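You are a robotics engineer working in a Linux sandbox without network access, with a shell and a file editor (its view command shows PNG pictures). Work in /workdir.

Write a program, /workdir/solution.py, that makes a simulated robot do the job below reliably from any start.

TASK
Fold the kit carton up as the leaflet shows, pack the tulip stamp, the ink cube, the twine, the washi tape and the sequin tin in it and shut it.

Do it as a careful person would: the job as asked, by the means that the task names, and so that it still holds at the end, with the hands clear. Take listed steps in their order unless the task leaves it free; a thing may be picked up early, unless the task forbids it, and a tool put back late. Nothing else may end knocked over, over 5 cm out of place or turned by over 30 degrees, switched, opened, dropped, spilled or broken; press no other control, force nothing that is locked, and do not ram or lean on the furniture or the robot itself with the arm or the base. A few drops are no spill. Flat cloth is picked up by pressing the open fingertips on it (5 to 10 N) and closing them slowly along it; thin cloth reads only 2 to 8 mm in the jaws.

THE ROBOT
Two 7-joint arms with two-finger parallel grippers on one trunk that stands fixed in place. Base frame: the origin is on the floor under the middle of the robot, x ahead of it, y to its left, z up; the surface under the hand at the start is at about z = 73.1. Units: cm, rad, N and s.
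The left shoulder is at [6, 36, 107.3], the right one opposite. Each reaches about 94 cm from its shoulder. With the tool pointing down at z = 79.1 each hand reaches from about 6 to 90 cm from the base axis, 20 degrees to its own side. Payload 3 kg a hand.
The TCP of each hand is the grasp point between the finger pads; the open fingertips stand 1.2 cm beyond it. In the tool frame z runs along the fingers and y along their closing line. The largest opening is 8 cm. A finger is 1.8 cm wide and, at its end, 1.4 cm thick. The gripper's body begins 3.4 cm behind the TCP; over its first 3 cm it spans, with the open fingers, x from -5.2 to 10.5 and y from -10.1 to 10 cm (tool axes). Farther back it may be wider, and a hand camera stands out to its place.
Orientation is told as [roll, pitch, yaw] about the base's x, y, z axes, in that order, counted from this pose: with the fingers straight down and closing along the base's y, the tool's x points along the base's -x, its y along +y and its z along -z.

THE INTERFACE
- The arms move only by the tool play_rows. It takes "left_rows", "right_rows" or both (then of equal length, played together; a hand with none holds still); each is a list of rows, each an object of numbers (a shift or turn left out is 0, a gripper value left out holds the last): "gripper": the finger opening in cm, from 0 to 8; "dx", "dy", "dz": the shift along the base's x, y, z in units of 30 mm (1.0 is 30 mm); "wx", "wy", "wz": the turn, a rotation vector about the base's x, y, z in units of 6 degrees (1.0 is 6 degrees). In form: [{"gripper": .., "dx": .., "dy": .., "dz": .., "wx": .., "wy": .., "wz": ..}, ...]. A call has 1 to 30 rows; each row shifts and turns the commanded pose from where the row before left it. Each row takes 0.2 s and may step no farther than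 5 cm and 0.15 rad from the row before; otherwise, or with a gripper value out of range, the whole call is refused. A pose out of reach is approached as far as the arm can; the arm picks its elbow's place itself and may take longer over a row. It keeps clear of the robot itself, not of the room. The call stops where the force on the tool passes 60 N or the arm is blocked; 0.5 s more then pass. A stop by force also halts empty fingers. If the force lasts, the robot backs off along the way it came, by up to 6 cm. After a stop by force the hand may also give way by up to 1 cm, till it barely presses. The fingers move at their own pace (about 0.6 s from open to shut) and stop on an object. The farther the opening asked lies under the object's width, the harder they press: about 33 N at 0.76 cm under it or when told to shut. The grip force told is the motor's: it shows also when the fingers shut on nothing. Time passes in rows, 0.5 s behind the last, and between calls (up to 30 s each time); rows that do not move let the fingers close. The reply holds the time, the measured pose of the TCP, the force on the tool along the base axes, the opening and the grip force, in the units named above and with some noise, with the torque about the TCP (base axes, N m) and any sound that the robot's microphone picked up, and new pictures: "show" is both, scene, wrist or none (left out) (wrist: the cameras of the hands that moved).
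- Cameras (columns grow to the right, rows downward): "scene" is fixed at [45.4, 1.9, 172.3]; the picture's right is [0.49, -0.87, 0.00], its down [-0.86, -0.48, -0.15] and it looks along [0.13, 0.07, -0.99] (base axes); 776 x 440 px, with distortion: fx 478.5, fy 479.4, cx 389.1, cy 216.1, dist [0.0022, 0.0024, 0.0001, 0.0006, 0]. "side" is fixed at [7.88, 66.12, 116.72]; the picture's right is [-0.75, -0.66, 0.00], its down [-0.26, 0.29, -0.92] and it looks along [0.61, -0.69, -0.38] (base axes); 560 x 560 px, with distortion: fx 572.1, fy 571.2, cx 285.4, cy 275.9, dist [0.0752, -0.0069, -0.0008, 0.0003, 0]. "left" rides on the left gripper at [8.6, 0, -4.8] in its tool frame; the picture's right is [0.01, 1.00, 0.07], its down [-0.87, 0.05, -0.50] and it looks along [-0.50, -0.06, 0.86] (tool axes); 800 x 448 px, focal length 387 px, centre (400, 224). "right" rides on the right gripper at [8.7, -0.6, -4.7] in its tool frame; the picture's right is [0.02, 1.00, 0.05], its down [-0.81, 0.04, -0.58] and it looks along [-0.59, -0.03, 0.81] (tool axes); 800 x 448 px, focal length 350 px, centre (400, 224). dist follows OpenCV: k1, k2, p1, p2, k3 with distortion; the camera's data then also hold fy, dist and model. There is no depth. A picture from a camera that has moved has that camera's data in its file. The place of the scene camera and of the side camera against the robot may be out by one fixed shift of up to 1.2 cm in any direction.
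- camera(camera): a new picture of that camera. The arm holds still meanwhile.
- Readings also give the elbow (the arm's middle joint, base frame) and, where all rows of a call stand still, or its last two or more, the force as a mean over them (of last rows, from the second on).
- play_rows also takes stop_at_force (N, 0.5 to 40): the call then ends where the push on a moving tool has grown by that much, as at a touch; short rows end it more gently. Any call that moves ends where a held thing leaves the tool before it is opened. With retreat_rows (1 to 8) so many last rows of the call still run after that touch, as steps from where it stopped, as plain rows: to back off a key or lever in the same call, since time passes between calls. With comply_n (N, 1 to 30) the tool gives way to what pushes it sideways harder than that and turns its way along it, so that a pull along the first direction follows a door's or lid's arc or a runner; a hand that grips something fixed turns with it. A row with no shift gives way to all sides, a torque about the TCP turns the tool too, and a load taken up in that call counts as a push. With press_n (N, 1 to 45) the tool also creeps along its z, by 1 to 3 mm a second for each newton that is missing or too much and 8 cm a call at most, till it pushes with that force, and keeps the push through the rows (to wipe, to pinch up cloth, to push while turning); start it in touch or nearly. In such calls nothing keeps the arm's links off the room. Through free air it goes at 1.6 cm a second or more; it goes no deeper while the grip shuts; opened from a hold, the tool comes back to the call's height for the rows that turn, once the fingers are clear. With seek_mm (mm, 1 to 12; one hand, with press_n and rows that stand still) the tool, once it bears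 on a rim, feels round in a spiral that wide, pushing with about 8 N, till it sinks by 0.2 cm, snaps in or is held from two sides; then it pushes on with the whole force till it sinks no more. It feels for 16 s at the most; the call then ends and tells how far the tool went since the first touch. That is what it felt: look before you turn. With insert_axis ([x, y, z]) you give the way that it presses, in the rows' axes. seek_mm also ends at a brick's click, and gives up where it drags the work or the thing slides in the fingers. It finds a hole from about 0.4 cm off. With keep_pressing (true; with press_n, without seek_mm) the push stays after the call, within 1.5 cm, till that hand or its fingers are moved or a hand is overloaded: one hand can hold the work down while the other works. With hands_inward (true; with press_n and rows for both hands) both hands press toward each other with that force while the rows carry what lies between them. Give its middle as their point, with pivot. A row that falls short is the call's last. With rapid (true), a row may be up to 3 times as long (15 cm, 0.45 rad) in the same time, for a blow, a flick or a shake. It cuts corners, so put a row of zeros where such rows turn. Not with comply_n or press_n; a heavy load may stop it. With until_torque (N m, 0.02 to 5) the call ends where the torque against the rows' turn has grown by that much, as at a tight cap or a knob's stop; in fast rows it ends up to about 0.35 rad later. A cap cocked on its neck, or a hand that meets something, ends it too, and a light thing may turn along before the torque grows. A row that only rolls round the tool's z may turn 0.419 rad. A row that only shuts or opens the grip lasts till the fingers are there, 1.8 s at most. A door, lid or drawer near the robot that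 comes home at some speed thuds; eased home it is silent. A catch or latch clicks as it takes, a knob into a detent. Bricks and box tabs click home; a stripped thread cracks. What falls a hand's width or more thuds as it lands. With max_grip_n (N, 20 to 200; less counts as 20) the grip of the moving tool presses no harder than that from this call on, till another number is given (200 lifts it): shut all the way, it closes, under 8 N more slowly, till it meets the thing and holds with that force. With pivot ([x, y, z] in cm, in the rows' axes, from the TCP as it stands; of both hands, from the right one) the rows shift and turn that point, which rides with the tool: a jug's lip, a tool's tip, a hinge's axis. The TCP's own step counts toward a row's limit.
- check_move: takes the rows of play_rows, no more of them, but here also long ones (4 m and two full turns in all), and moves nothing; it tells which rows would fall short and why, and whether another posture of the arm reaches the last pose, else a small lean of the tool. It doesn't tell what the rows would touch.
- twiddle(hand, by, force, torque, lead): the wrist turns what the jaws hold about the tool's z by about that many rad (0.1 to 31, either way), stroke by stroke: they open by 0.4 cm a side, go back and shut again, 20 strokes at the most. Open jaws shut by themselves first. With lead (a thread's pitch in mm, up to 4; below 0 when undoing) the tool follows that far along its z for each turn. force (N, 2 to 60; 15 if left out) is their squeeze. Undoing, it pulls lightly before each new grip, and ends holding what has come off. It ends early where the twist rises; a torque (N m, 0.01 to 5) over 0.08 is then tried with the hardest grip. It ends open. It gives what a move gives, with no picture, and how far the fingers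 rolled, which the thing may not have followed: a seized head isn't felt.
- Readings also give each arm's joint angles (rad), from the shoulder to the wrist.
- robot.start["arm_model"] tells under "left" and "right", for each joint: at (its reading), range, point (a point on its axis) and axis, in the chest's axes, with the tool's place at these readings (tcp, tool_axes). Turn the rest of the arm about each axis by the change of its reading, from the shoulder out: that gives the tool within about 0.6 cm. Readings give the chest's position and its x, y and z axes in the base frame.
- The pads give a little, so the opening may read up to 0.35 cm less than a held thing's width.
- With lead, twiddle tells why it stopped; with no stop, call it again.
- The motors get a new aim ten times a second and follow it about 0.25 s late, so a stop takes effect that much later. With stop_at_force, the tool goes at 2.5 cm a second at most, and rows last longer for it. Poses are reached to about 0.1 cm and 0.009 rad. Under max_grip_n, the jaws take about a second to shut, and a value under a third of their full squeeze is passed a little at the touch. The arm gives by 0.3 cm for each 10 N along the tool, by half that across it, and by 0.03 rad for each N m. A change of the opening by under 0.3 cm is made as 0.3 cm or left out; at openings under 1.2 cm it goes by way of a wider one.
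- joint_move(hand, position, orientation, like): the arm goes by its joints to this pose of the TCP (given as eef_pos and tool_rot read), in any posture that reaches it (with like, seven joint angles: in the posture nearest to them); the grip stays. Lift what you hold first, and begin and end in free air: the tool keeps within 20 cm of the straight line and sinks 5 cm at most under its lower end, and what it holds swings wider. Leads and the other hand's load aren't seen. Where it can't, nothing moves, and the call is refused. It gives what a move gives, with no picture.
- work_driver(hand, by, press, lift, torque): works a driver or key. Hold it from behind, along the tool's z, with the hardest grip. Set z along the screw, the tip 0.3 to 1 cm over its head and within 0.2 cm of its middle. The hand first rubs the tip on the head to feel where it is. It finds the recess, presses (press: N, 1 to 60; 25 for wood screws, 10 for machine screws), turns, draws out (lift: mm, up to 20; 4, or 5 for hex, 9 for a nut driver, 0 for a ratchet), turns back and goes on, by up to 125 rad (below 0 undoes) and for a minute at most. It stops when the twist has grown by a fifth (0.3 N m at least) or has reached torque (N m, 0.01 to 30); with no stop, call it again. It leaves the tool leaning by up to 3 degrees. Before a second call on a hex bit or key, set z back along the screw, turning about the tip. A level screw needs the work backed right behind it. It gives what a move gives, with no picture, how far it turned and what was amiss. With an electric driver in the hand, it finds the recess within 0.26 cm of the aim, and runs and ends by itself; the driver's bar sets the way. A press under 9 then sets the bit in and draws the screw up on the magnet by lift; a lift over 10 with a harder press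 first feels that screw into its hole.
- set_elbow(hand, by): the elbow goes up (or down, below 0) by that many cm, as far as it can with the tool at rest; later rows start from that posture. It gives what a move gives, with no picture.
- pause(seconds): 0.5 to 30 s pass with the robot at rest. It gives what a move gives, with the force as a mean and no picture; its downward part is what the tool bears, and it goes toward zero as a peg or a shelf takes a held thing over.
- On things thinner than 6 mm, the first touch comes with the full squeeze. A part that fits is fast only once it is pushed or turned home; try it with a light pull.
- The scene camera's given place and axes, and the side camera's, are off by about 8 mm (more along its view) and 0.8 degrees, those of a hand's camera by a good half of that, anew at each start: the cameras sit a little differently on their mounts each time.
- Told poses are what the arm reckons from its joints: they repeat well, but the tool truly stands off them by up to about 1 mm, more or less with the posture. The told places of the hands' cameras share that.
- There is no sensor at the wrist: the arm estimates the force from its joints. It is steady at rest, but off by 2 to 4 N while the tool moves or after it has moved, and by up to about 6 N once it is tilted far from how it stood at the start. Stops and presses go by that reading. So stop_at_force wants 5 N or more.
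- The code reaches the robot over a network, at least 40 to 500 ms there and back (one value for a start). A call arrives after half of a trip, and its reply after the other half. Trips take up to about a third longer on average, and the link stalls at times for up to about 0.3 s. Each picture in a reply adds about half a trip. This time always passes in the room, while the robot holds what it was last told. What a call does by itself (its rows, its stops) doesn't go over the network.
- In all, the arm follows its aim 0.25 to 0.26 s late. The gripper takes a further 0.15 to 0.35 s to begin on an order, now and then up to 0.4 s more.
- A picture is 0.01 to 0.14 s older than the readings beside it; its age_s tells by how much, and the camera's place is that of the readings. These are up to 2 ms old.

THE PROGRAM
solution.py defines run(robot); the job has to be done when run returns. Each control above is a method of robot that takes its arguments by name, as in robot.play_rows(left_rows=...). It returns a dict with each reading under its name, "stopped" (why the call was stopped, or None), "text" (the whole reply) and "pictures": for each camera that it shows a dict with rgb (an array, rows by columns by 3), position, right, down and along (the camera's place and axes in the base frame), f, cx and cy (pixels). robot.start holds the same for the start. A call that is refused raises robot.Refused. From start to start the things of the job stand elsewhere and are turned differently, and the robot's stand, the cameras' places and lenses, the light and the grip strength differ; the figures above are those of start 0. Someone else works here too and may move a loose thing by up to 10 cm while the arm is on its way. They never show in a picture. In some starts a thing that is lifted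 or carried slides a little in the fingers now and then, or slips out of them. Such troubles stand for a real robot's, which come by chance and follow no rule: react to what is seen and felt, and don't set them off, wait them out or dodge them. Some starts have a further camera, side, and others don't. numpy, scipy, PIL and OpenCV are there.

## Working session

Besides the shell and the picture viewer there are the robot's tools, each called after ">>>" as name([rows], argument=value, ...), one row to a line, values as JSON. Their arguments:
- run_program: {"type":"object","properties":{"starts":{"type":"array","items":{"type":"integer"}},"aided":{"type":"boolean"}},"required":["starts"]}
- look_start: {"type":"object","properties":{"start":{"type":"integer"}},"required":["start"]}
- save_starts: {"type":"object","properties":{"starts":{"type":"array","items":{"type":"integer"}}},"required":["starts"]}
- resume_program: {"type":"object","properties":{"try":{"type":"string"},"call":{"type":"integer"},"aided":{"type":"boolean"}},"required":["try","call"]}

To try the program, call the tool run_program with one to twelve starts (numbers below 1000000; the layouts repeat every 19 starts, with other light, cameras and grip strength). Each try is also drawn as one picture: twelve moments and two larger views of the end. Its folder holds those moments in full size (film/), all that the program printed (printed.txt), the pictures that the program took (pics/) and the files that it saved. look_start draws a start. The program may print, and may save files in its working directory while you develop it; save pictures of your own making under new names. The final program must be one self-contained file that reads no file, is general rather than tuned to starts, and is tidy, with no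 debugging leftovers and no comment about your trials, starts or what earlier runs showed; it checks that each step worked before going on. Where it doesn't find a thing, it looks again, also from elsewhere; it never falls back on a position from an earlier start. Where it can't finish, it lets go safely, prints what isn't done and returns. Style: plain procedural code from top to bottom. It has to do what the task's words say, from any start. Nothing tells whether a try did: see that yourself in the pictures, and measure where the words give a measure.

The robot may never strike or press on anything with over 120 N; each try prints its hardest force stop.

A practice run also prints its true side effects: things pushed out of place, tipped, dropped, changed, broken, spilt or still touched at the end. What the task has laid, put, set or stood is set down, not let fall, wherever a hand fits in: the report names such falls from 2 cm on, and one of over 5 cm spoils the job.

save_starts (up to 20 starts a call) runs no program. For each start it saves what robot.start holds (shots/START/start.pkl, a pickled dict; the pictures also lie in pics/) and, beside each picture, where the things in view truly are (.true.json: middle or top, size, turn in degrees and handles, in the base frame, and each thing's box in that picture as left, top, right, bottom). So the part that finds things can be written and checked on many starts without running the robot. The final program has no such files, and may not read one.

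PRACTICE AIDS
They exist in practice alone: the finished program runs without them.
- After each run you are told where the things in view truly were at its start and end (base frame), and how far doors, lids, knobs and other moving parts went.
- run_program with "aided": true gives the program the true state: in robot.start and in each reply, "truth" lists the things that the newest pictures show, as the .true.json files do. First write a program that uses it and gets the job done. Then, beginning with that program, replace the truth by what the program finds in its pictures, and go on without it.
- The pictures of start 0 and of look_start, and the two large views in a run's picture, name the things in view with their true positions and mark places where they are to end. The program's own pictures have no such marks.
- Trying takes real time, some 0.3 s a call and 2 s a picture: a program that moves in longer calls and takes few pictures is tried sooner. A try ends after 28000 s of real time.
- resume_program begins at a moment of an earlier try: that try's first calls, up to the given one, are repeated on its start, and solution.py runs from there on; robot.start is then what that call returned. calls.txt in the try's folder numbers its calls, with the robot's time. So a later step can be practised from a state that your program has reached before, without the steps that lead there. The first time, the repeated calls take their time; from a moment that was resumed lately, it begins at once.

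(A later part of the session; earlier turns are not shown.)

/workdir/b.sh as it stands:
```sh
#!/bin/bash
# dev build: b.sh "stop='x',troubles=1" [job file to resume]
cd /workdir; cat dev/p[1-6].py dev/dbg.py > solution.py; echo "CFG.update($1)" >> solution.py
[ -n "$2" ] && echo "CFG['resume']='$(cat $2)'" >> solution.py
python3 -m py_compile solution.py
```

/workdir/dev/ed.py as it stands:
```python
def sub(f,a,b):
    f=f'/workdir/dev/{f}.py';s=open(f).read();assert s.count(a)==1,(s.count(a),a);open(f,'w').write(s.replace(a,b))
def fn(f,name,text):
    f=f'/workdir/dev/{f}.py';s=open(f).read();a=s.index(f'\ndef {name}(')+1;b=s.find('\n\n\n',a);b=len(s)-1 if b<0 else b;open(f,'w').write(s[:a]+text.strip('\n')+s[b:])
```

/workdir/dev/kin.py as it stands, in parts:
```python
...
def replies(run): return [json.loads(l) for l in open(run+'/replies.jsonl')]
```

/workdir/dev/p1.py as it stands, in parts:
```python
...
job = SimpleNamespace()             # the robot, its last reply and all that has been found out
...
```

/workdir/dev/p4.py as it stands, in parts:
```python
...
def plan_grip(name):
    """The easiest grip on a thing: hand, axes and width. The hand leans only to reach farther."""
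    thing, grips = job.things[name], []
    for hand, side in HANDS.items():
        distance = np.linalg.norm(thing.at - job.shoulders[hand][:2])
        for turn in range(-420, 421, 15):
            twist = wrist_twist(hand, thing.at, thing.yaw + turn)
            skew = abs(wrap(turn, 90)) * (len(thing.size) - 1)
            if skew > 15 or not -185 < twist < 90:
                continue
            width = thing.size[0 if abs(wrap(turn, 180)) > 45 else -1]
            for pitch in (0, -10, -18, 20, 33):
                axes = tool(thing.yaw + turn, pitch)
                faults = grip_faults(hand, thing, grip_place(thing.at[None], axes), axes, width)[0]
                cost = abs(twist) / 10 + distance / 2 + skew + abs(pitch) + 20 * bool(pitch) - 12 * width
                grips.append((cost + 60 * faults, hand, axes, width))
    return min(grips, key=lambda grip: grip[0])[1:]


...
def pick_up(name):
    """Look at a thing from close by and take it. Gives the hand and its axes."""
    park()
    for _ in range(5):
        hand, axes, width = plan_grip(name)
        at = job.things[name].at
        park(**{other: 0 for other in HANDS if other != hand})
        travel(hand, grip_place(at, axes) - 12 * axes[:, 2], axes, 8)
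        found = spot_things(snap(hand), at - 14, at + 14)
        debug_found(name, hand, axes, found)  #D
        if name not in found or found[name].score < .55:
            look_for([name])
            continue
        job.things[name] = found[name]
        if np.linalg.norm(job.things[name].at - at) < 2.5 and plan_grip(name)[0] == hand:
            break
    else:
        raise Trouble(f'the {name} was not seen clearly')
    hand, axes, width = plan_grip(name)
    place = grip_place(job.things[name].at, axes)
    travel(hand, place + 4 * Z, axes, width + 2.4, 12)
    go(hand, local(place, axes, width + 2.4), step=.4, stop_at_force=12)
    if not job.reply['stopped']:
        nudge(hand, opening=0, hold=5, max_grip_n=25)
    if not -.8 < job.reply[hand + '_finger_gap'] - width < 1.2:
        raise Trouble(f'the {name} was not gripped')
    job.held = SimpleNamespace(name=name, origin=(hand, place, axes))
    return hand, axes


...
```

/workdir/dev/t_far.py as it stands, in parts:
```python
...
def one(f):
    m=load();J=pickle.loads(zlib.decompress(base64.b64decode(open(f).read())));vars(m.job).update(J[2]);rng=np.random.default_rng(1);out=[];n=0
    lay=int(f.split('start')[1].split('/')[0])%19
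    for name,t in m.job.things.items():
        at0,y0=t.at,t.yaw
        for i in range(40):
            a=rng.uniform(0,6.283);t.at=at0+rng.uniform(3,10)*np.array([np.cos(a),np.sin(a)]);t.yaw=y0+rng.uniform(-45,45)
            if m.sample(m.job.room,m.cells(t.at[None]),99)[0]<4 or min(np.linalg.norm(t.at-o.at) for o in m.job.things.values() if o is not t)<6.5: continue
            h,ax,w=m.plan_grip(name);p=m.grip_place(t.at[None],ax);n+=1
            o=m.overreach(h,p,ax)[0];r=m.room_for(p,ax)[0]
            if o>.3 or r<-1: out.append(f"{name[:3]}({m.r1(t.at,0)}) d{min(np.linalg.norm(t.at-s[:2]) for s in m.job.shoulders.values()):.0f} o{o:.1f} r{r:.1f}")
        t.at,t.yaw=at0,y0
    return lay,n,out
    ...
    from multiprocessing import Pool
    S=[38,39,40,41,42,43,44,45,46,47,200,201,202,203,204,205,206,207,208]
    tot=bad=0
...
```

```bash
cd /workdir && export OMP_NUM_THREADS=1 OPENBLAS_NUM_THREADS=1 && python3 - <<'E'
import re
s=open('dev/t_far.py').read()
s=s.replace("S=[38,39,40,41,42,43,44,45,46,47,200,201,202,203,204,205,206,207,208]","S=list({s%19:s for s in sorted(int(f.split('start')[1].split('/')[0]) for f in glob.glob('/workdir/jobs/*/job.b64'))}.values())")
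open('dev/t_far.py','w').write(s)
E
time python3 dev/t_far.py
```

```text
16 | 92 | 4 | was(83,-25) d77 o-1.7 r-1.7 | was(89,-13) d86 o-1.6 r-1.3 | was(82,-26) d77 o-0.3 r-1.6 | was(89,-13) d86 o-1.7 r-1.6
0 | 153 | 10 | tul(84,-23) d79 o-4.8 r-1.3 | tul(82,-22) d77 o-2.0 r-1.8 | ink(89,31) d83 o-1.6 r-3.1 | ink(88,30) d82 o-2.8 r-2.8 | ink(88,31) d82 o-0.5 r-2.7 | ink(88,33) d82 o-0.7 r-1.2 | ink(87,30) d81 o-0.8 r-3.2
2 | 111 | 1 | seq(92,23) d87 o-0.9 r-1.8
11 | 136 | 4 | ink(89,10) d87 o2.1 r1.6 | ink(88,1) d89 o2.1 r0.2 | ink(88,1) d89 o1.1 r-0.2 | ink(89,9) d88 o2.7 r1.2
8 | 135 | 4 | seq(95,-28) d89 o1.3 r2.5 | seq(95,-22) d90 o2.3 r-2.7 | seq(90,-21) d86 o-2.3 r-2.4 | seq(95,-29) d89 o1.1 r2.5
9 | 152 | 19 | tul(93,24) d88 o0.7 r2.5 | tul(93,16) d89 o1.8 r1.2 | tul(97,18) d93 o5.4 r-2.9 | tul(93,24) d88 o0.5 r2.6 | tul(94,16) d90 o2.2 r-0.6 | tul(96,17) d92 o4.3 r-3.2 | tul(94,24) d89 o1.3 r2.7
10 | 84 | 13 | ink(94,14) d91 o2.7 r-2.2 | ink(94,19) d90 o2.3 r-2.0 | ink(94,18) d89 o1.3 r-1.8 | ink(98,14) d94 o9.8 r-3.0 | ink(94,19) d89 o1.4 r-1.9 | ink(94,21) d89 o1.3 r1.0 | ink(93,22) d88 o0.4 r2.5
14 | 134 | 1 | twi(91,29) d85 o-2.4 r-4.8
56 2381
real	0m58.760s
user	1m51.716s
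sys	0m0.060s
```

```bash
cd /workdir/dev && export OMP_NUM_THREADS=1 OPENBLAS_NUM_THREADS=1 && python3 - <<'E'
from ed import *
sub('p4',"if skew > 15 or not -185 < twist < 90:","if skew > 30 or not -195 < twist < 90:")
sub('p4',"distance / 2 + skew + abs(pitch)","distance / 2 + skew ** 3 / 225 + abs(pitch)")
sub('p4',"- width < 1.2:","- width < 1.5:")
E
cd .. && ./b.sh "troubles=8" && sed -i 's/range(40)/range(60)/; s/if m.sample(m.job.room/if not 74<min(np.linalg.norm(t.at-s[:2]) for s in m.job.shoulders.values())<88 or m.sample(m.job.room/' dev/t_far.py && python3 dev/t_far.py; python3 - <<'E'
import json,glob
import numpy as np
# wrist range as told by the robot
for h,s in(('left',1),('right',-1)):
    lo=[];hi=[]
    for f in glob.glob('/workdir/runs/07*/replies.jsonl')+glob.glob('/workdir/runs/066*/replies.jsonl'):
        for l in open(f):
            r=json.loads(l);k=r.get(h+" joints allow a turn about the tool's z of")
            if k and 'pick_up' in r['who'][0]:
                p=r[h+'_eef_pos'];y=np.degrees(r[h+'_tool_rot'][2]);y=(y+60*s+180)%360-180-60*s
                tw=s*(y-np.degrees(np.arctan2(p[1]-36*s,p[0]-6)));a=sorted(tw-s*np.degrees(k));lo.append(a[0]);hi.append(a[1])
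    print(h,np.percentile(lo,[0,50,100]).round(),np.percentile(hi,[0,50,100]).round())
E
```

```text
16 | 81 | 2 | tul(80,4) d81 o-0.4 r-1.1 | was(89,-12) d87 o-0.8 r-1.2
13 | 89 | 1 | was(91,-33) d85 o0.1 r-2.2
0 | 80 | 11 | tul(80,-25) d75 o-3.9 r-1.1 | ink(87,32) d81 o-1.2 r-1.4 | ink(89,30) d83 o0.0 r-3.6 | ink(92,28) d86 o-1.3 r-5.2 | ink(92,28) d87 o-1.1 r-4.9 | ink(90,28) d84 o-0.1 r-3.7 | ink(90,30) d84 o-0.9 r-3.2
2 | 48 | 2 | seq(92,23) d87 o-0.9 r-1.8 | seq(88,20) d84 o-0.1 r-2.0
11 | 123 | 2 | ink(89,10) d87 o-0.4 r-1.2 | ink(86,-0) d88 o0.5 r1.2
8 | 101 | 2 | seq(90,-21) d86 o-2.3 r-2.4 | seq(90,-22) d85 o-2.4 r-1.3
9 | 128 | 2 | tul(88,11) d86 o-1.7 r-1.3 | ink(86,0) d88 o0.5 r0.1
14 | 93 | 2 | twi(91,28) d85 o-2.5 r-3.0 | tul(80,-27) d74 o-0.1 r-1.1
24 1273
left [-248. -232. -207.] [121. 138. 159.]
right [-262. -229. -214.] [116. 133. 171.]
```

>>> run_program(starts=[201,210,211,213,214,215,216,217,218], aided=true)

```text
start 201: the program ran to its end; ended at 3281 s after 850 calls; force stops 4, the hardest at 66 N; side effects: none; picture: runs/071_start201/film.png
truly, at the start (base frame, cm): kit carton middle [62.0, -15.3, 73.3], turned -22.0 degrees; tulip stamp middle [76.5, 23.5, 74.1], turned 86.0 degrees; kit carton inside top [62.0, -15.1, 73.4], turned -22.0 degrees; ink cube middle [87.9, 4.9, 74.1], turned -126.0 degrees; twine middle [79.3, -13.0, 74.2], turned -74.0 degrees; washi tape middle [75.9, -34.9, 74.0], turned -101.0 degrees; sequin tin middle [74.4, -26.8, 74.1], turned 152.0 degrees; model tulip middle [56.7, -44.1, 76.6], turned -109.0 degrees; model window wall middle [67.7, -42.4, 79.2], turned -19.0 degrees; kit carton left lid wing middle [61.3, 9.0, 73.3], turned to 0.0 degrees (shut 90.0, open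 0.0); kit carton left back ear middle [56.2, -0.9, 73.3], turned to -0.0 degrees (shut 90.0, open 0.0); kit carton inner wall middle [55.6, -31.0, 73.3], turned to 0.0 degrees (shut 90.0, open 0.0); model clock wall middle [69.1, -48.3, 79.2], turned -19.0 degrees; kit carton wall top middle [56.7, -28.4, 73.3], turned to 0.0 degrees (shut 90.0, open 0.0); wall rack middle [64.7, -43.9, 74.4], turned -109.0 degrees; kit carton front wall middle [57.7, -25.7, 73.3], turned to 0.0 degrees (shut 90.0, open 0.0)
truly, at the end (base frame, cm): kit carton middle [61.7, -2.5, 73.3], turned -2.0 degrees; tulip stamp middle [82.6, 22.3, 74.1], turned 177.0 degrees; kit carton inside top [61.7, -2.3, 73.4], turned -2.0 degrees; ink cube middle [84.5, 35.8, 74.9], turned -91.0 degrees; twine middle [81.3, -18.8, 74.2], turned -89.0 degrees; washi tape middle [81.8, -36.7, 74.0], turned -45.0 degrees; sequin tin middle [80.5, -28.0, 74.1], turned 152.0 degrees; kit carton inner wall middle [61.3, -12.4, 79.4], turned to 70.7 degrees (shut 90.0, open 0.0); kit carton wall top middle [61.2, -14.4, 77.7], turned to 21.9 degrees (shut 90.0, open 0.0); kit carton front wall middle [61.3, -12.7, 75.3], turned to 52.3 degrees (shut 90.0, open 0.0); kit carton left front ear middle [56.1, -10.7, 75.8], turned to 88.8 degrees (shut 90.0, open 0.0); kit carton right front ear middle [66.6, -11.1, 75.8], turned to 88.8 degrees (shut 90.0, open 0.0); kit carton lid middle [62.5, 19.4, 73.3], turned to -0.0 degrees (shut 90.0, open 0.0); kit carton left back ear middle [56.7, 6.1, 75.8], turned to 88.7 degrees (shut 90.0, open 0.0); kit carton right back ear middle [67.3, 5.6, 75.8], turned to 90.7 degrees (shut 90.0, open 0.0); kit carton back wall middle [62.1, 8.7, 73.3], turned to 0.0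 degrees (shut 90.0, open 0.0)
truly, parts that move: kit carton left lid wing turns from 90 (shut) to 0 (open) degrees: 0 at the start, 0 to 0.3 on the way, 0.3 at the end; kit carton left back ear turns from 90 (shut) to 0 (open) degrees: -0 at the start, -51.8 to 151 on the way, 88.7 at the end; kit carton inner wall turns from 90 (shut) to 0 (open) degrees: 0 at the start, 0 to 123.8 on the way, 70.7 at the end; kit carton wall top turns from 90 (shut) to 0 (open) degrees: 0 at the start, 0 to 69.9 on the way, 21.9 at the end; kit carton front wall turns from 90 (shut) to 0 (open) degrees: 0 at the start, 0 to 90.9 on the way, 52.3 at the end; kit carton right front ear turns from 90 (shut) to 0 (open) degrees: 0 at the start, -53.1 to 152.3 on the way, 88.8 at the end; kit carton left front ear turns from 90 (shut) to 0 (open) degrees: 0 at the start, -51.8 to 155.2 on the way, 88.8 at the end; kit carton back wall turns from 90 (shut) to 0 (open) degrees: -0.1 at the start, -2.6 to 1 on the way, 0 at the end
lay_out: stopped in row 10 (left hand): the held thing left the tool; the commanded pose is now the measured one
lay_out: stopped in row 10 (left hand): the force on the tool passed its limit at 60 N (the readings are from after the stop); the commanded pose is now the measured one
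lock_front: the tabs did not click
lock_front: stopped in row 15 (right hand): the force on the tool passed its limit at 62 N (the readings are from after the stop); the commanded pose is now the measured one
lock_front: the tabs did not click
lock_front: stopped in row 15 (right hand): the force on the tool passed its limit at 66 N (the readings are from after the stop); the commanded pose is now the measured one
lock_front: stopped in row 15 (right hand): the force on the tool passed its limit at 64 N (the readings are from after the stop); the commanded pose is now the measured one
Not done: lock_front, raise_back, fold_wings, fold_flap, raise_back, pack, shut

start 210: the program ran to its end; ended at 1885 s after 662 calls; force stops 0; side effects: none; picture: runs/071_start210/film.png
truly, at the start (base frame, cm): kit carton middle [62.2, -19.7, 72.1], turned 13.0 degrees; tulip stamp middle [77.9, 14.4, 73.0], turned 2.0 degrees; kit carton inside top [62.1, -19.6, 72.3], turned 13.0 degrees; ink cube middle [81.3, 9.1, 73.0], turned -80.0 degrees; twine middle [84.5, -4.1, 73.0], turned 84.0 degrees; washi tape middle [70.6, 22.1, 73.0], turned -152.0 degrees; sequin tin middle [81.3, -21.0, 72.9], turned 105.0 degrees; kit carton left front ear middle [54.2, -33.0, 72.1], turned to -0.0 degrees (shut 90.0, open 0.0); kit carton left side middle [51.7, -22.1, 72.1], turned to -0.0 degrees (shut 90.0, open 0.0); kit carton front wall middle [64.6, -30.7, 72.1], turned to -0.0 degrees (shut 90.0, open 0.0); kit carton wall top middle [65.2, -33.5, 72.1], turned to -0.0 degrees (shut 90.0, open 0.0); kit carton lid flap middle [55.2, 11.7, 72.1], turned to 0.0 degrees (shut 90.0, open 0.0); kit carton inner wall middle [65.8, -36.3, 72.1], turned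 to -0.0 degrees (shut 90.0, open 0.0); model window wall middle [72.6, -43.1, 78.2], turned 26.0 degrees; kit carton left back ear middle [49.3, -11.1, 72.1], turned to 0.0 degrees (shut 90.0, open 0.0); kit carton lid middle [57.4, 1.7, 72.1], turned to 0.0 degrees (shut 90.0, open 0.0)
truly, at the end (base frame, cm): kit carton middle [57.6, -8.3, 72.1], turned 0.0 degrees; tulip stamp middle [53.4, -8.2, 73.3], turned 168.0 degrees; kit carton inside top [57.6, -8.1, 72.3], turned 0.0 degrees; ink cube middle [57.9, -8.2, 73.3], turned -89.0 degrees; twine middle [62.2, -8.2, 73.3], turned -124.0 degrees; washi tape middle [57.6, -13.2, 73.3], turned 105.0 degrees; sequin tin middle [57.6, -3.0, 73.2], turned -180.0 degrees; model desk top middle [56.9, -60.1, 72.5], turned -89.0 degrees; model tulip middle [65.8, -52.2, 75.6], turned -64.0 degrees; model drawer unit middle [67.2, -59.4, 75.2], turned -92.0 degrees; model book chest middle [55.0, -76.5, 73.5], turned -95.0 degrees; model window wall middle [72.6, -43.1, 78.2], turned 26.0 degrees
truly, parts that move: kit carton left front ear turns from 90 (shut) to 0 (open) degrees: -0 at the start, -52.2 to 153.8 on the way, 89.6 at the end; kit carton left side turns from 90 (shut) to 0 (open) degrees: -0 at the start, -0 to 152.8 on the way, 89.2 at the end; kit carton front wall turns from 90 (shut) to 0 (open) degrees: -0 at the start, -0 to 90.7 on the way, 89.4 at the end; kit carton wall top turns from 90 (shut) to 0 (open) degrees: -0 at the start, -0 to 89.1 on the way, 88.9 at the end; kit carton lid flap turns from 90 (shut) to 0 (open) degrees: 0 at the start, 0 to 101.4 on the way, 88.2 at the end; kit carton inner wall turns from 90 (shut) to 0 (open) degrees: -0 at the start, -0 to 110.7 on the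 way, 90.3 at the end; kit carton left back ear turns from 90 (shut) to 0 (open) degrees: 0 at the start, -52.2 to 154.1 on the way, 89.4 at the end; kit carton lid turns from 90 (shut) to 0 (open) degrees: 0 at the start, -2.7 to 91.2 on the way, 91.2 at the end
The carton is folded, packed and shut.

start 211: the program ran to its end; ended at 1804 s after 698 calls; force stops 0; side effects: none; picture: runs/071_start211/film.png
truly, at the start (base frame, cm): kit carton middle [51.3, -2.3, 73.1], turned -19.0 degrees; tulip stamp middle [73.5, 17.1, 74.1], turned -160.0 degrees; kit carton inside top [51.4, -2.1, 73.3], turned -19.0 degrees; ink cube middle [67.4, -32.6, 73.9], turned 95.0 degrees; twine middle [71.8, 8.3, 73.9], turned -176.0 degrees; washi tape middle [74.2, -10.6, 73.8], turned 41.0 degrees; sequin tin middle [83.4, 19.0, 73.8], turned -121.0 degrees; kit carton left lid wing middle [49.6, 21.9, 73.1], turned to 0.0 degrees (shut 90.0, open 0.0); model window wall middle [64.6, -45.5, 79.1], turned 9.0 degrees; kit carton lid middle [58.6, 18.4, 73.1], turned to 0.0 degrees (shut 90.0, open 0.0); kit carton left back ear middle [45.0, 11.8, 73.1], turned to 0.0 degrees (shut 90.0, open 0.0); kit carton lid flap middle [62.0, 28.1, 73.1], turned to 0.0 degrees (shut 90.0, open 0.0); kit carton right front ear middle [57.7, -16.4, 73.1], turned to -0.0 degrees (shut 90.0, open 0.0); model clock wall middle [68.6, -50.2, 79.1], turned 9.0 degrees; model tulip middle [55.5, -52.2, 76.5], turned -81.0 degrees; kit carton back wall middle [55.1, 8.3, 73.1], turned to -0.0 degrees (shut 90.0, open 0.0)
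truly, at the end (base frame, cm): kit carton middle [51.9, -8.3, 73.1], turned 0.0 degrees; tulip stamp middle [47.7, -7.9, 74.3], turned -98.0 degrees; kit carton inside top [51.9, -8.1, 73.3], turned 0.0 degrees; ink cube middle [52.2, -8.0, 74.2], turned -179.0 degrees; twine middle [56.6, -7.9, 74.2], turned -176.0 degrees; washi tape middle [52.0, -12.7, 74.1], turned 132.0 degrees; sequin tin middle [52.0, -3.3, 74.1], turned -167.0 degrees; model tulip middle [55.5, -52.2, 76.5], turned -81.0 degrees; model desk top middle [42.4, -67.1, 73.5], turned -81.0 degrees; model drawer unit middle [57.0, -63.3, 76.2], turned -49.0 degrees; model window wall middle [64.6, -45.5, 79.1], turned 9.0 degrees; model clock wall middle [68.6, -50.2, 79.1], turned 9.0 degrees; wall rack middle [62.6, -48.2, 74.2], turned -81.0 degrees; model book chest middle [47.0, -79.3, 74.6], turned -94.0 degrees; dispenser rod middle [71.0, 55.4, 75.1], turned -35.0 degrees; model drawer unit middle [69.5, -61.2, 76.2], turned -80.0 degrees
truly, parts that move: kit carton left lid wing turns from 90 (shut) to 0 (open) degrees: 0 at the start, 0 to 163.6 on the way, 95.3 at the end; kit carton lid turns from 90 (shut) to 0 (open) degrees: 0 at the start, -3.1 to 91.1 on the way, 91.1 at the end; kit carton left back ear turns from 90 (shut) to 0 (open) degrees: 0 at the start, -64.1 to 149.8 on the way, 89.4 at the end; kit carton lid flap turns from 90 (shut) to 0 (open) degrees: 0 at the start, 0 to 101.3 on the way, 88.4 at the end; kit carton right front ear turns from 90 (shut) to 0 (open) degrees: -0 at the start, -60.1 to 153.4 on the way, 89.6 at the end; kit carton back wall turns from 90 (shut) to 0 (open) degrees: -0 at the start, -3.2 to 90.5 on the way, 87.4 at the end; kit carton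 inner wall turns from 90 (shut) to 0 (open) degrees: 0 at the start, 0 to 123.1 on the way, 91.5 at the end; kit carton wall top turns from 90 (shut) to 0 (open) degrees: 0 at the start, 0 to 89.1 on the way, 87.7 at the end
lay_out: the tulip stamp was not gripped
The carton is folded, packed and shut.

start 213: the program ran to its end; ended at 1908 s after 642 calls; force stops 0; side effects: none; picture: runs/071_start213/film.png
truly, at the start (base frame, cm): kit carton middle [53.5, -10.4, 72.2], turned -5.0 degrees; tulip stamp middle [76.8, -11.5, 73.0], turned 150.0 degrees; kit carton inside top [53.5, -10.3, 72.3], turned -5.0 degrees; ink cube middle [73.0, -0.6, 73.0], turned 44.0 degrees; twine middle [77.5, 3.8, 73.1], turned -100.0 degrees; washi tape middle [75.9, 19.1, 73.0], turned -51.0 degrees; sequin tin middle [71.8, -19.1, 72.9], turned -71.0 degrees; kit carton wall top middle [52.2, -24.5, 72.2], turned to -0.0 degrees (shut 90.0, open 0.0); kit carton front wall middle [52.4, -21.6, 72.2], turned to -0.0 degrees (shut 90.0, open 0.0); kit carton inner wall middle [51.9, -27.3, 72.2], turned to -0.0 degrees (shut 90.0, open 0.0); kit carton left front ear middle [41.8, -20.7, 72.2], turned to -0.0 degrees (shut 90.0, open 0.0); kit carton lid flap middle [56.4, 21.6, 72.2], turned to 0.0 degrees (shut 90.0, open 0.0); model window wall middle [56.4, -45.0, 78.4], turned 44.0 degrees; kit carton right front ear middle [63.1, -22.6, 72.2], turned to -0.0 degrees (shut 90.0, open 0.0); kit carton left side middle [42.8, -9.5, 72.2], turned to -0.0 degrees (shut 90.0, open 0.0); kit carton lid middle [55.5, 11.4, 72.2], turned to 0.0 degrees (shut 90.0, open 0.0)
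truly, at the end (base frame, cm): kit carton middle [52.3, -8.1, 72.2], turned 0.0 degrees; tulip stamp middle [48.0, -8.2, 73.3], turned 166.0 degrees; kit carton inside top [52.3, -8.0, 72.3], turned 0.0 degrees; ink cube middle [52.8, -8.2, 73.3], turned 0.0 degrees; twine middle [56.7, -8.2, 73.4], turned -101.0 degrees; washi tape middle [52.3, -13.0, 73.3], turned 11.0 degrees; sequin tin middle [52.3, -2.8, 73.2], turned -11.0 degrees; model tulip middle [52.8, -56.1, 75.7], turned -46.0 degrees; model window wall middle [56.4, -45.0, 78.4], turned 44.0 degrees; model clock wall middle [62.6, -46.5, 78.4], turned 44.0 degrees; wall rack middle [56.4, -48.5, 73.4], turned -46.0 degrees; model desk top middle [50.9, -67.7, 72.5], turned -47.0 degrees; model drawer unit middle [65.2, -56.2, 75.1], turned -33.0 degrees; model book chest middle [47.0, -79.3, 73.6], turned -99.0 degrees
truly, parts that move: kit carton wall top turns from 90 (shut) to 0 (open) degrees: -0 at the start, -0 to 97.2 on the way, 89.5 at the end; kit carton front wall turns from 90 (shut) to 0 (open) degrees: -0 at the start, -0 to 90.9 on the way, 89.4 at the end; kit carton inner wall turns from 90 (shut) to 0 (open) degrees: -0 at the start, -0 to 101.1 on the way, 89.7 at the end; kit carton left front ear turns from 90 (shut) to 0 (open) degrees: -0 at the start, -55.5 to 151.3 on the way, 89.6 at the end; kit carton lid flap turns from 90 (shut) to 0 (open) degrees: 0 at the start, 0 to 102.4 on the way, 87.9 at the end; kit carton right front ear turns from 90 (shut) to 0 (open) degrees: -0 at the start, -40.4 to 149 on the way, 89.6 at the end; kit carton left side turns from 90 (shut) to 0 (open) degrees: -0 at the start, -0 to 153.8 on the way, 89.9 at the end; kit carton lid turns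 from 90 (shut) to 0 (open) degrees: 0 at the start, -2.4 to 91.7 on the way, 91.7 at the end
pack: stopped in row 9 (left hand): the held thing left the tool; the commanded pose is now the measured one
The carton is folded, packed and shut.

start 214: the program ran to its end; ended at 1708 s after 679 calls; force stops 0; side effects: none; picture: runs/071_start214/film.png
truly, at the start (base frame, cm): kit carton middle [53.2, 5.5, 72.4], turned -42.0 degrees; tulip stamp middle [75.3, 21.4, 73.6], turned -104.0 degrees; kit carton inside top [53.3, 5.6, 72.6], turned -42.0 degrees; ink cube middle [71.6, -13.4, 73.3], turned 124.0 degrees; twine middle [69.3, -24.9, 73.3], turned -5.0 degrees; washi tape middle [73.8, -4.4, 73.3], turned -161.0 degrees; sequin tin middle [77.0, 7.1, 73.2], turned 88.0 degrees; model window wall middle [54.9, -43.2, 78.7], turned -9.0 degrees; kit carton left back ear middle [52.7, 20.9, 72.4], turned to 0.0 degrees (shut 90.0, open 0.0); kit carton left lid wing middle [60.9, 28.5, 72.4], turned to 0.0 degrees (shut 90.0, open 0.0); kit carton back wall middle [60.7, 13.8, 72.4], turned to -0.0 degrees (shut 90.0, open 0.0); model clock wall middle [57.5, -49.2, 78.7], turned -9.0 degrees; kit carton lid middle [67.9, 21.8, 72.4], turned to 0.0 degrees (shut 90.0, open 0.0); kit carton left side middle [45.2, 12.7, 72.4], turned to -0.0 degrees (shut 90.0, open 0.0); wall rack middle [52.1, -45.3, 73.6], turned -99.0 degrees; kit carton right back ear middle [68.6, 6.6, 72.4], turned to 0.0 degrees (shut 90.0, open 0.0)
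truly, at the end (base frame, cm): kit carton middle [52.2, -8.0, 72.4], turned 0.0 degrees; tulip stamp middle [48.0, -7.8, 73.6], turned -180.0 degrees; kit carton inside top [52.2, -7.8, 72.6], turned 0.0 degrees; ink cube middle [52.5, -7.6, 73.6], turned 88.0 degrees; twine middle [56.9, -7.8, 73.6], turned -6.0 degrees; washi tape middle [52.2, -12.5, 73.6], turned -86.0 degrees; sequin tin middle [52.2, -2.8, 73.5], turned 28.0 degrees; model tulip middle [43.8, -47.0, 76.0], turned -99.0 degrees; model window wall middle [54.9, -43.2, 78.7], turned -9.0 degrees; model clock wall middle [57.5, -49.2, 78.7], turned -9.0 degrees; model drawer unit middle [48.8, -56.4, 75.1], turned -83.0 degrees; model desk top middle [37.7, -56.7, 72.8], turned -119.0 degrees; wall rack middle [52.1, -45.3, 73.6], turned -99.0 degrees; model drawer unit middle [57.4, -56.4, 75.1], turned -81.0 degrees; model book chest middle [34.1, -75.0, 73.9], turned -80.0 degrees; model floor middle [51.6, -73.7, 73.2], turned -87.0 degrees
truly, parts that move: kit carton left back ear turns from 90 (shut) to 0 (open) degrees: 0 at the start, -58.2 to 152.7 on the way, 89.4 at the end; kit carton left lid wing turns from 90 (shut) to 0 (open) degrees: 0 at the start, 0 to 163.4 on the way, 96.8 at the end; kit carton back wall turns from 90 (shut) to 0 (open) degrees: -0 at the start, -2.3 to 90.5 on the way, 87.5 at the end; kit carton lid turns from 90 (shut) to 0 (open) degrees: 0 at the start, -2.7 to 91.8 on the way, 91.8 at the end; kit carton left side turns from 90 (shut) to 0 (open) degrees: -0 at the start, -0 to 154.6 on the way, 89.2 at the end; kit carton right back ear turns from 90 (shut) to 0 (open) degrees: 0 at the start, -60.6 to 152.6 on the way, 89.4 at the end; kit carton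 right front ear turns from 90 (shut) to 0 (open) degrees: 0 at the start, -59.3 to 151.5 on the way, 89.6 at the end; kit carton right side turns from 90 (shut) to 0 (open) degrees: 0 at the start, 0 to 155.3 on the way, 89.2 at the end
The carton is folded, packed and shut.

start 215: the program ran to its end; ended at 2191 s after 739 calls; force stops 0; side effects: none; picture: runs/071_start215/film.png
truly, at the start (base frame, cm): kit carton middle [47.5, -15.3, 73.5], turned 38.0 degrees; tulip stamp middle [65.5, 16.3, 74.3], turned -113.0 degrees; kit carton inside top [47.4, -15.2, 73.6], turned 38.0 degrees; ink cube middle [63.5, 4.2, 74.3], turned 173.0 degrees; twine middle [70.9, -6.5, 74.3], turned -26.0 degrees; washi tape middle [70.4, -19.1, 74.2], turned -13.0 degrees; sequin tin middle [74.4, 27.9, 74.2], turned -40.0 degrees; kit carton front wall middle [54.4, -24.2, 73.5], turned to -0.0 degrees (shut 90.0, open 0.0); kit carton left side middle [39.1, -21.9, 73.5], turned to 0.0 degrees (shut 90.0, open 0.0); kit carton wall top middle [56.2, -26.5, 73.5], turned to -0.0 degrees (shut 90.0, open 0.0); kit carton right side middle [56.0, -8.8, 73.5], turned to -0.0 degrees (shut 90.0, open 0.0); kit carton left front ear middle [46.0, -30.8, 73.5], turned to -0.0 degrees (shut 90.0, open 0.0); kit carton back wall middle [40.6, -6.5, 73.5], turned to -0.0 degrees (shut 90.0, open 0.0); kit carton inner wall middle [58.0, -28.7, 73.5], turned to -0.0 degrees (shut 90.0, open 0.0); kit carton right front ear middle [62.9, -17.7, 73.5], turned to -0.0 degrees (shut 90.0, open 0.0); model window wall middle [50.3, -41.0, 79.6], turned 12.0 degrees
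truly, at the end (base frame, cm): kit carton middle [52.2, -8.3, 73.5], turned 1.0 degrees; tulip stamp middle [47.9, -8.2, 74.6], turned -89.0 degrees; kit carton inside top [52.2, -8.1, 73.6], turned 1.0 degrees; ink cube middle [52.6, -8.1, 74.6], turned -85.0 degrees; twine middle [56.8, -7.9, 74.6], turned -25.0 degrees; washi tape middle [52.2, -12.7, 74.5], turned 93.0 degrees; sequin tin middle [72.7, -8.0, 74.2], turned -31.0 degrees; carton leaflet middle [87.9, -10.1, 86.6], turned -96.0 degrees; kit carton right side middle [60.4, -8.1, 76.0], turned to 89.9 degrees (shut 90.0, open 0.0); kit carton right front ear middle [57.6, -16.5, 76.0], turned to 89.6 degrees (shut 90.0, open 0.0); kit carton right back ear middle [57.3, 0.2, 76.0], turned to 90.0 degrees (shut 90.0, open 0.0); kit carton right lid wing middle [59.3, 10.0, 83.4], turned to 96.3 degrees (shut 90.0, open 0.0); kit carton wall top middle [52.4, -16.6, 78.6], turned to 89.7 degrees (shut 90.0, open 0.0); kit carton inner wall middle [52.4, -16.2, 76.0], turned to 89.5 degrees (shut 90.0, open 0.0); kit carton front wall middle [52.4, -17.0, 76.0], turned to 89.4 degrees (shut 90.0, open 0.0); kit carton back wall middle [52.0, 2.4, 75.1], turned to 38.5 degrees (shut 90.0, open 0.0)
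truly, parts that move: kit carton front wall turns from 90 (shut) to 0 (open) degrees: -0 at the start, -0 to 90.6 on the way, 89.4 at the end; kit carton left side turns from 90 (shut) to 0 (open) degrees: 0 at the start, 0 to 155.5 on the way, 89.9 at the end; kit carton wall top turns from 90 (shut) to 0 (open) degrees: -0 at the start, -0 to 97.1 on the way, 89.7 at the end; kit carton right side turns from 90 (shut) to 0 (open) degrees: -0 at the start, -0 to 155.3 on the way, 89.9 at the end; kit carton left front ear turns from 90 (shut) to 0 (open) degrees: -0 at the start, -61.1 to 153.6 on the way, 89.6 at the end; kit carton back wall turns from 90 (shut) to 0 (open) degrees: -0 at the start, -1.4 to 40.4 on the way, 38.5 at the end; kit carton inner wall turns from 90 (shut) to 0 (open) degrees: -0 at the start, -0 to 102.7 on the way, 89.5 at the end; kit carton right front ear turns from 90 (shut) to 0 (open) degrees: -0 at the start, -59.4 to 150.7 on the way, 89.6 at the end
pack: stopped in row 7 (left hand): the held thing left the tool; the commanded pose is now the measured one
pack: stopped in row 18 (left hand): the held thing left the tool; the commanded pose is now the measured one
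pack: stopped in row 7 (left hand): the held thing left the tool; the commanded pose is now the measured one
pack: the tulip stamp was not gripped
pack: stopped in row 19 (left hand): the held thing left the tool; the commanded pose is now the measured one
Not done: pack, shut

start 216: the program ran to its end; ended at 1742 s after 684 calls; force stops 0; side effects: none; picture: runs/071_start216/film.png
truly, at the start (base frame, cm): kit carton middle [50.5, -9.0, 73.9], turned 36.0 degrees; tulip stamp middle [75.2, -22.4, 74.7], turned 22.0 degrees; kit carton inside top [50.5, -8.9, 74.0], turned 36.0 degrees; ink cube middle [71.9, -10.3, 74.7], turned -88.0 degrees; twine middle [75.8, 14.9, 74.7], turned -43.0 degrees; washi tape middle [67.8, 15.1, 74.7], turned 109.0 degrees; sequin tin middle [71.1, -4.8, 74.6], turned -96.0 degrees; model window wall middle [67.4, -42.7, 80.0], turned -2.0 degrees; kit carton inner wall middle [60.4, -22.8, 73.9], turned to -0.0 degrees (shut 90.0, open 0.0); kit carton wall top middle [58.8, -20.5, 73.9], turned to -0.0 degrees (shut 90.0, open 0.0); kit carton front wall middle [57.1, -18.1, 73.9], turned to -0.0 degrees (shut 90.0, open 0.0); kit carton left front ear middle [48.4, -24.4, 73.9], turned to -0.0 degrees (shut 90.0, open 0.0); model tulip middle [57.0, -47.7, 77.3], turned -92.0 degrees; model clock wall middle [70.6, -48.2, 80.0], turned -2.0 degrees; kit carton right front ear middle [65.8, -11.9, 73.9], turned to -0.0 degrees (shut 90.0, open 0.0); wall rack middle [64.9, -45.1, 75.0], turned -92.0 degrees
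truly, at the end (base frame, cm): kit carton middle [52.3, -8.3, 73.9], turned 0.0 degrees; tulip stamp middle [47.8, -8.3, 75.0], turned 1.0 degrees; kit carton inside top [52.3, -8.2, 74.0], turned 0.0 degrees; ink cube middle [52.4, -8.3, 75.0], turned -90.0 degrees; twine middle [56.9, -8.3, 75.0], turned -74.0 degrees; washi tape middle [52.1, -13.5, 75.0], turned 6.0 degrees; sequin tin middle [52.2, -3.6, 74.9], turned -155.0 degrees; model tulip middle [57.0, -47.7, 77.3], turned -92.0 degrees; model desk top middle [47.1, -64.7, 74.2], turned -66.0 degrees; model drawer unit middle [61.8, -55.2, 76.6], turned -30.0 degrees; model window wall middle [67.4, -42.7, 80.0], turned -2.0 degrees; model book chest middle [52.1, -74.1, 75.2], turned -121.0 degrees; model clock wall middle [70.6, -48.2, 80.0], turned -2.0 degrees; wall rack middle [64.9, -45.1, 75.0], turned -92.0 degrees; model drawer unit middle [72.4, -55.6, 76.6], turned -49.0 degrees
truly, parts that move: kit carton inner wall turns from 90 (shut) to 0 (open) degrees: -0 at the start, -0 to 110.5 on the way, 90.4 at the end; kit carton wall top turns from 90 (shut) to 0 (open) degrees: -0 at the start, -0 to 89.2 on the way, 88.8 at the end; kit carton front wall turns from 90 (shut) to 0 (open) degrees: -0 at the start, -0.1 to 90.7 on the way, 89.4 at the end; kit carton left front ear turns from 90 (shut) to 0 (open) degrees: -0 at the start, -59.4 to 152.3 on the way, 89.6 at the end; kit carton right front ear turns from 90 (shut) to 0 (open) degrees: -0 at the start, -59.6 to 149.6 on the way, 89.6 at the end; kit carton back wall turns from 90 (shut) to 0 (open) degrees: -0 at the start, -0.6 to 90.5 on the way, 87.5 at the end; kit carton lid turns from 90 (shut) to 0 (open) degrees: 0 at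 the start, -2.9 to 91.6 on the way, 91.6 at the end; kit carton right back ear turns from 90 (shut) to 0 (open) degrees: 0 at the start, -61.2 to 154 on the way, 89.4 at the end
The carton is folded, packed and shut.

start 217: the program ran to its end; ended at 393 s after 136 calls; force stops 0; side effects: none; picture: runs/071_start217/film.png
truly, at the start (base frame, cm): kit carton middle [55.6, -7.4, 74.1], turned -3.0 degrees; tulip stamp middle [64.6, 24.8, 75.2], turned 92.0 degrees; kit carton inside top [55.6, -7.2, 74.3], turned -3.0 degrees; ink cube middle [75.5, -5.6, 74.9], turned -165.0 degrees; twine middle [78.5, -13.1, 74.9], turned 49.0 degrees; washi tape middle [78.9, 8.7, 74.8], turned -41.0 degrees; sequin tin middle [86.8, -26.8, 74.9], turned -170.0 degrees; kit carton lid middle [56.6, 14.5, 74.1], turned to 0.0 degrees (shut 90.0, open 0.0); kit carton left lid wing middle [47.0, 15.3, 74.1], turned to 0.0 degrees (shut 90.0, open 0.0); kit carton lid flap middle [57.1, 24.8, 74.1], turned to -0.0 degrees (shut 90.0, open 0.0); kit carton back wall middle [56.1, 3.8, 74.1], turned to -0.0 degrees (shut 90.0, open 0.0); kit carton left back ear middle [45.4, 4.3, 74.1], turned to 0.0 degrees (shut 90.0, open 0.0); kit carton right lid wing middle [66.3, 14.4, 74.1], turned to 0.0 degrees (shut 90.0, open 0.0); kit carton right back ear middle [66.8, 3.3, 74.1], turned to 0.0 degrees (shut 90.0, open 0.0); kit carton inner wall middle [54.7, -24.3, 74.1], turned to 0.0 degrees (shut 90.0, open 0.0); kit carton wall top middle [54.9, -21.5, 74.1], turned to 0.0 degrees (shut 90.0, open 0.0)
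truly, at the end (base frame, cm): kit carton middle [55.6, -7.5, 74.1], turned -3.0 degrees; tulip stamp middle [74.3, 28.4, 74.9], turned 179.0 degrees; kit carton inside top [55.6, -7.3, 74.3], turned -3.0 degrees; ink cube middle [75.5, -5.6, 74.9], turned -165.0 degrees; twine middle [78.5, -13.1, 74.9], turned 49.0 degrees; washi tape middle [78.9, 8.7, 74.8], turned -41.0 degrees; sequin tin middle [94.6, -24.8, 74.9], turned -170.0 degrees; model clock wall middle [76.9, -44.7, 80.1], turned 26.0 degrees; model window wall middle [71.7, -41.4, 80.1], turned 26.0 degrees; kit carton right front ear middle [65.8, -19.2, 74.1], turned to 0.0 degrees (shut 90.0, open 0.0); carton leaflet middle [93.8, 7.4, 87.2], turned -87.0 degrees; wall rack middle [70.6, -44.5, 75.2], turned -64.0 degrees; kit carton right side middle [66.3, -7.9, 74.1], turned to 0.0 degrees (shut 90.0, open 0.0); model drawer unit middle [77.4, -55.5, 76.8], turned -51.0 degrees; model tulip middle [65.0, -50.4, 77.4], turned -64.0 degrees; kit carton inner wall middle [54.8, -24.4, 74.1], turned to -0.0 degrees (shut 90.0, open 0.0)
truly, parts that move: kit carton lid turns from 90 (shut) to 0 (open) degrees: 0 at the start, 0 to 0 on the way, -0 at the end; kit carton left lid wing turns from 90 (shut) to 0 (open) degrees: 0 at the start, 0 to 0 on the way, 0 at the end; kit carton lid flap turns from 90 (shut) to 0 (open) degrees: -0 at the start, -0 to -0 on the way, 0 at the end; kit carton back wall turns from 90 (shut) to 0 (open) degrees: -0 at the start, -0 to -0 on the way, 0 at the end; kit carton left back ear turns from 90 (shut) to 0 (open) degrees: 0 at the start, 0 to 0 on the way, 0 at the end; kit carton right lid wing turns from 90 (shut) to 0 (open) degrees: 0 at the start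, 0 to 0 on the way, 0 at the end; kit carton right back ear turns from 90 (shut) to 0 (open) degrees: 0 at the start, 0 to 0 on the way, 0 at the end; kit carton inner wall turns from 90 (shut) to 0 (open) degrees: 0 at the start, 0 to 0 on the way, -0 at the end
lay_out: the sequin tin was not gripped
lay_out: the right arm fell short
lay_out: the sequin tin was not gripped
lay_out: the right arm fell short
lay_out: the right arm fell short
Not done: lay_out, raise_sides, fold_front_ears, fold_back_ears, raise_front, lock_front, raise_back, fold_wings, fold_flap, raise_back, pack, shut

start 218: the program ran to its end; ended at 1956 s after 785 calls; force stops 0; side effects: none; picture: runs/071_start218/film.png
truly, at the start (base frame, cm): kit carton middle [60.9, -11.0, 72.8], turned 0.0 degrees; tulip stamp middle [89.4, 19.6, 73.7], turned 104.0 degrees; kit carton inside top [60.9, -10.9, 73.0], turned 0.0 degrees; ink cube middle [84.4, -5.1, 73.6], turned 10.0 degrees; twine middle [70.4, 25.3, 73.6], turned 79.0 degrees; washi tape middle [84.1, -31.5, 73.6], turned -56.0 degrees; sequin tin middle [79.7, 4.7, 73.6], turned 43.0 degrees; kit carton front wall middle [60.8, -22.3, 72.8], turned to -0.0 degrees (shut 90.0, open 0.0); kit carton wall top middle [60.8, -25.1, 72.8], turned to -0.0 degrees (shut 90.0, open 0.0); kit carton lid flap middle [61.2, 21.1, 72.8], turned to 0.0 degrees (shut 90.0, open 0.0); kit carton left lid wing middle [51.4, 11.3, 72.8], turned to 0.0 degrees (shut 90.0, open 0.0); kit carton left front ear middle [50.1, -22.2, 72.8], turned to -0.0 degrees (shut 90.0, open 0.0); kit carton inner wall middle [60.8, -28.0, 72.8], turned to -0.0 degrees (shut 90.0, open 0.0); kit carton lid middle [61.1, 10.9, 72.8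], turned to 0.0 degrees (shut 90.0, open 0.0); kit carton left side middle [50.2, -10.9, 72.8], turned to -0.0 degrees (shut 90.0, open 0.0); model window wall middle [61.0, -42.1, 79.1], turned -12.0 degrees
truly, at the end (base frame, cm): kit carton middle [59.2, -8.3, 72.8], turned 0.0 degrees; tulip stamp middle [54.9, -8.0, 74.0], turned 180.0 degrees; kit carton inside top [59.2, -8.2, 73.0], turned 0.0 degrees; ink cube middle [59.7, -8.1, 73.9], turned 1.0 degrees; twine middle [64.1, -8.2, 73.9], turned 95.0 degrees; washi tape middle [59.2, -12.9, 73.9], turned 34.0 degrees; sequin tin middle [59.3, -3.3, 73.9], turned 58.0 degrees; model tulip middle [49.9, -45.3, 76.3], turned -102.0 degrees; model desk top middle [50.6, -56.4, 73.2], turned -97.0 degrees; model window wall middle [61.0, -42.1, 79.1], turned -12.0 degrees; model drawer unit middle [57.9, -55.1, 75.5], turned -91.0 degrees; model clock wall middle [63.3, -48.1, 79.1], turned -12.0 degrees; model book chest middle [48.4, -68.9, 74.3], turned -99.0 degrees; wall rack middle [58.1, -44.0, 74.0], turned -102.0 degrees; model drawer unit middle [64.9, -58.3, 75.5], turned -49.0 degrees
truly, parts that move: kit carton front wall turns from 90 (shut) to 0 (open) degrees: -0 at the start, -0 to 91.2 on the way, 89.4 at the end; kit carton wall top turns from 90 (shut) to 0 (open) degrees: -0 at the start, -0 to 89 on the way, 87.5 at the end; kit carton lid flap turns from 90 (shut) to 0 (open) degrees: 0 at the start, 0 to 105.8 on the way, 87.8 at the end; kit carton left lid wing turns from 90 (shut) to 0 (open) degrees: 0 at the start, 0 to 161.4 on the way, 95.1 at the end; kit carton left front ear turns from 90 (shut) to 0 (open) degrees: -0 at the start, -59.8 to 155.4 on the way, 89.6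 at the end; kit carton inner wall turns from 90 (shut) to 0 (open) degrees: -0 at the start, -0 to 128.4 on the way, 91.7 at the end; kit carton lid turns from 90 (shut) to 0 (open) degrees: 0 at the start, -2.4 to 91.8 on the way, 91.8 at the end; kit carton left side turns from 90 (shut) to 0 (open) degrees: -0 at the start, -0 to 155.4 on the way, 89.2 at the end
lock_front: the tabs did not click
The carton is folded, packed and shut.
```

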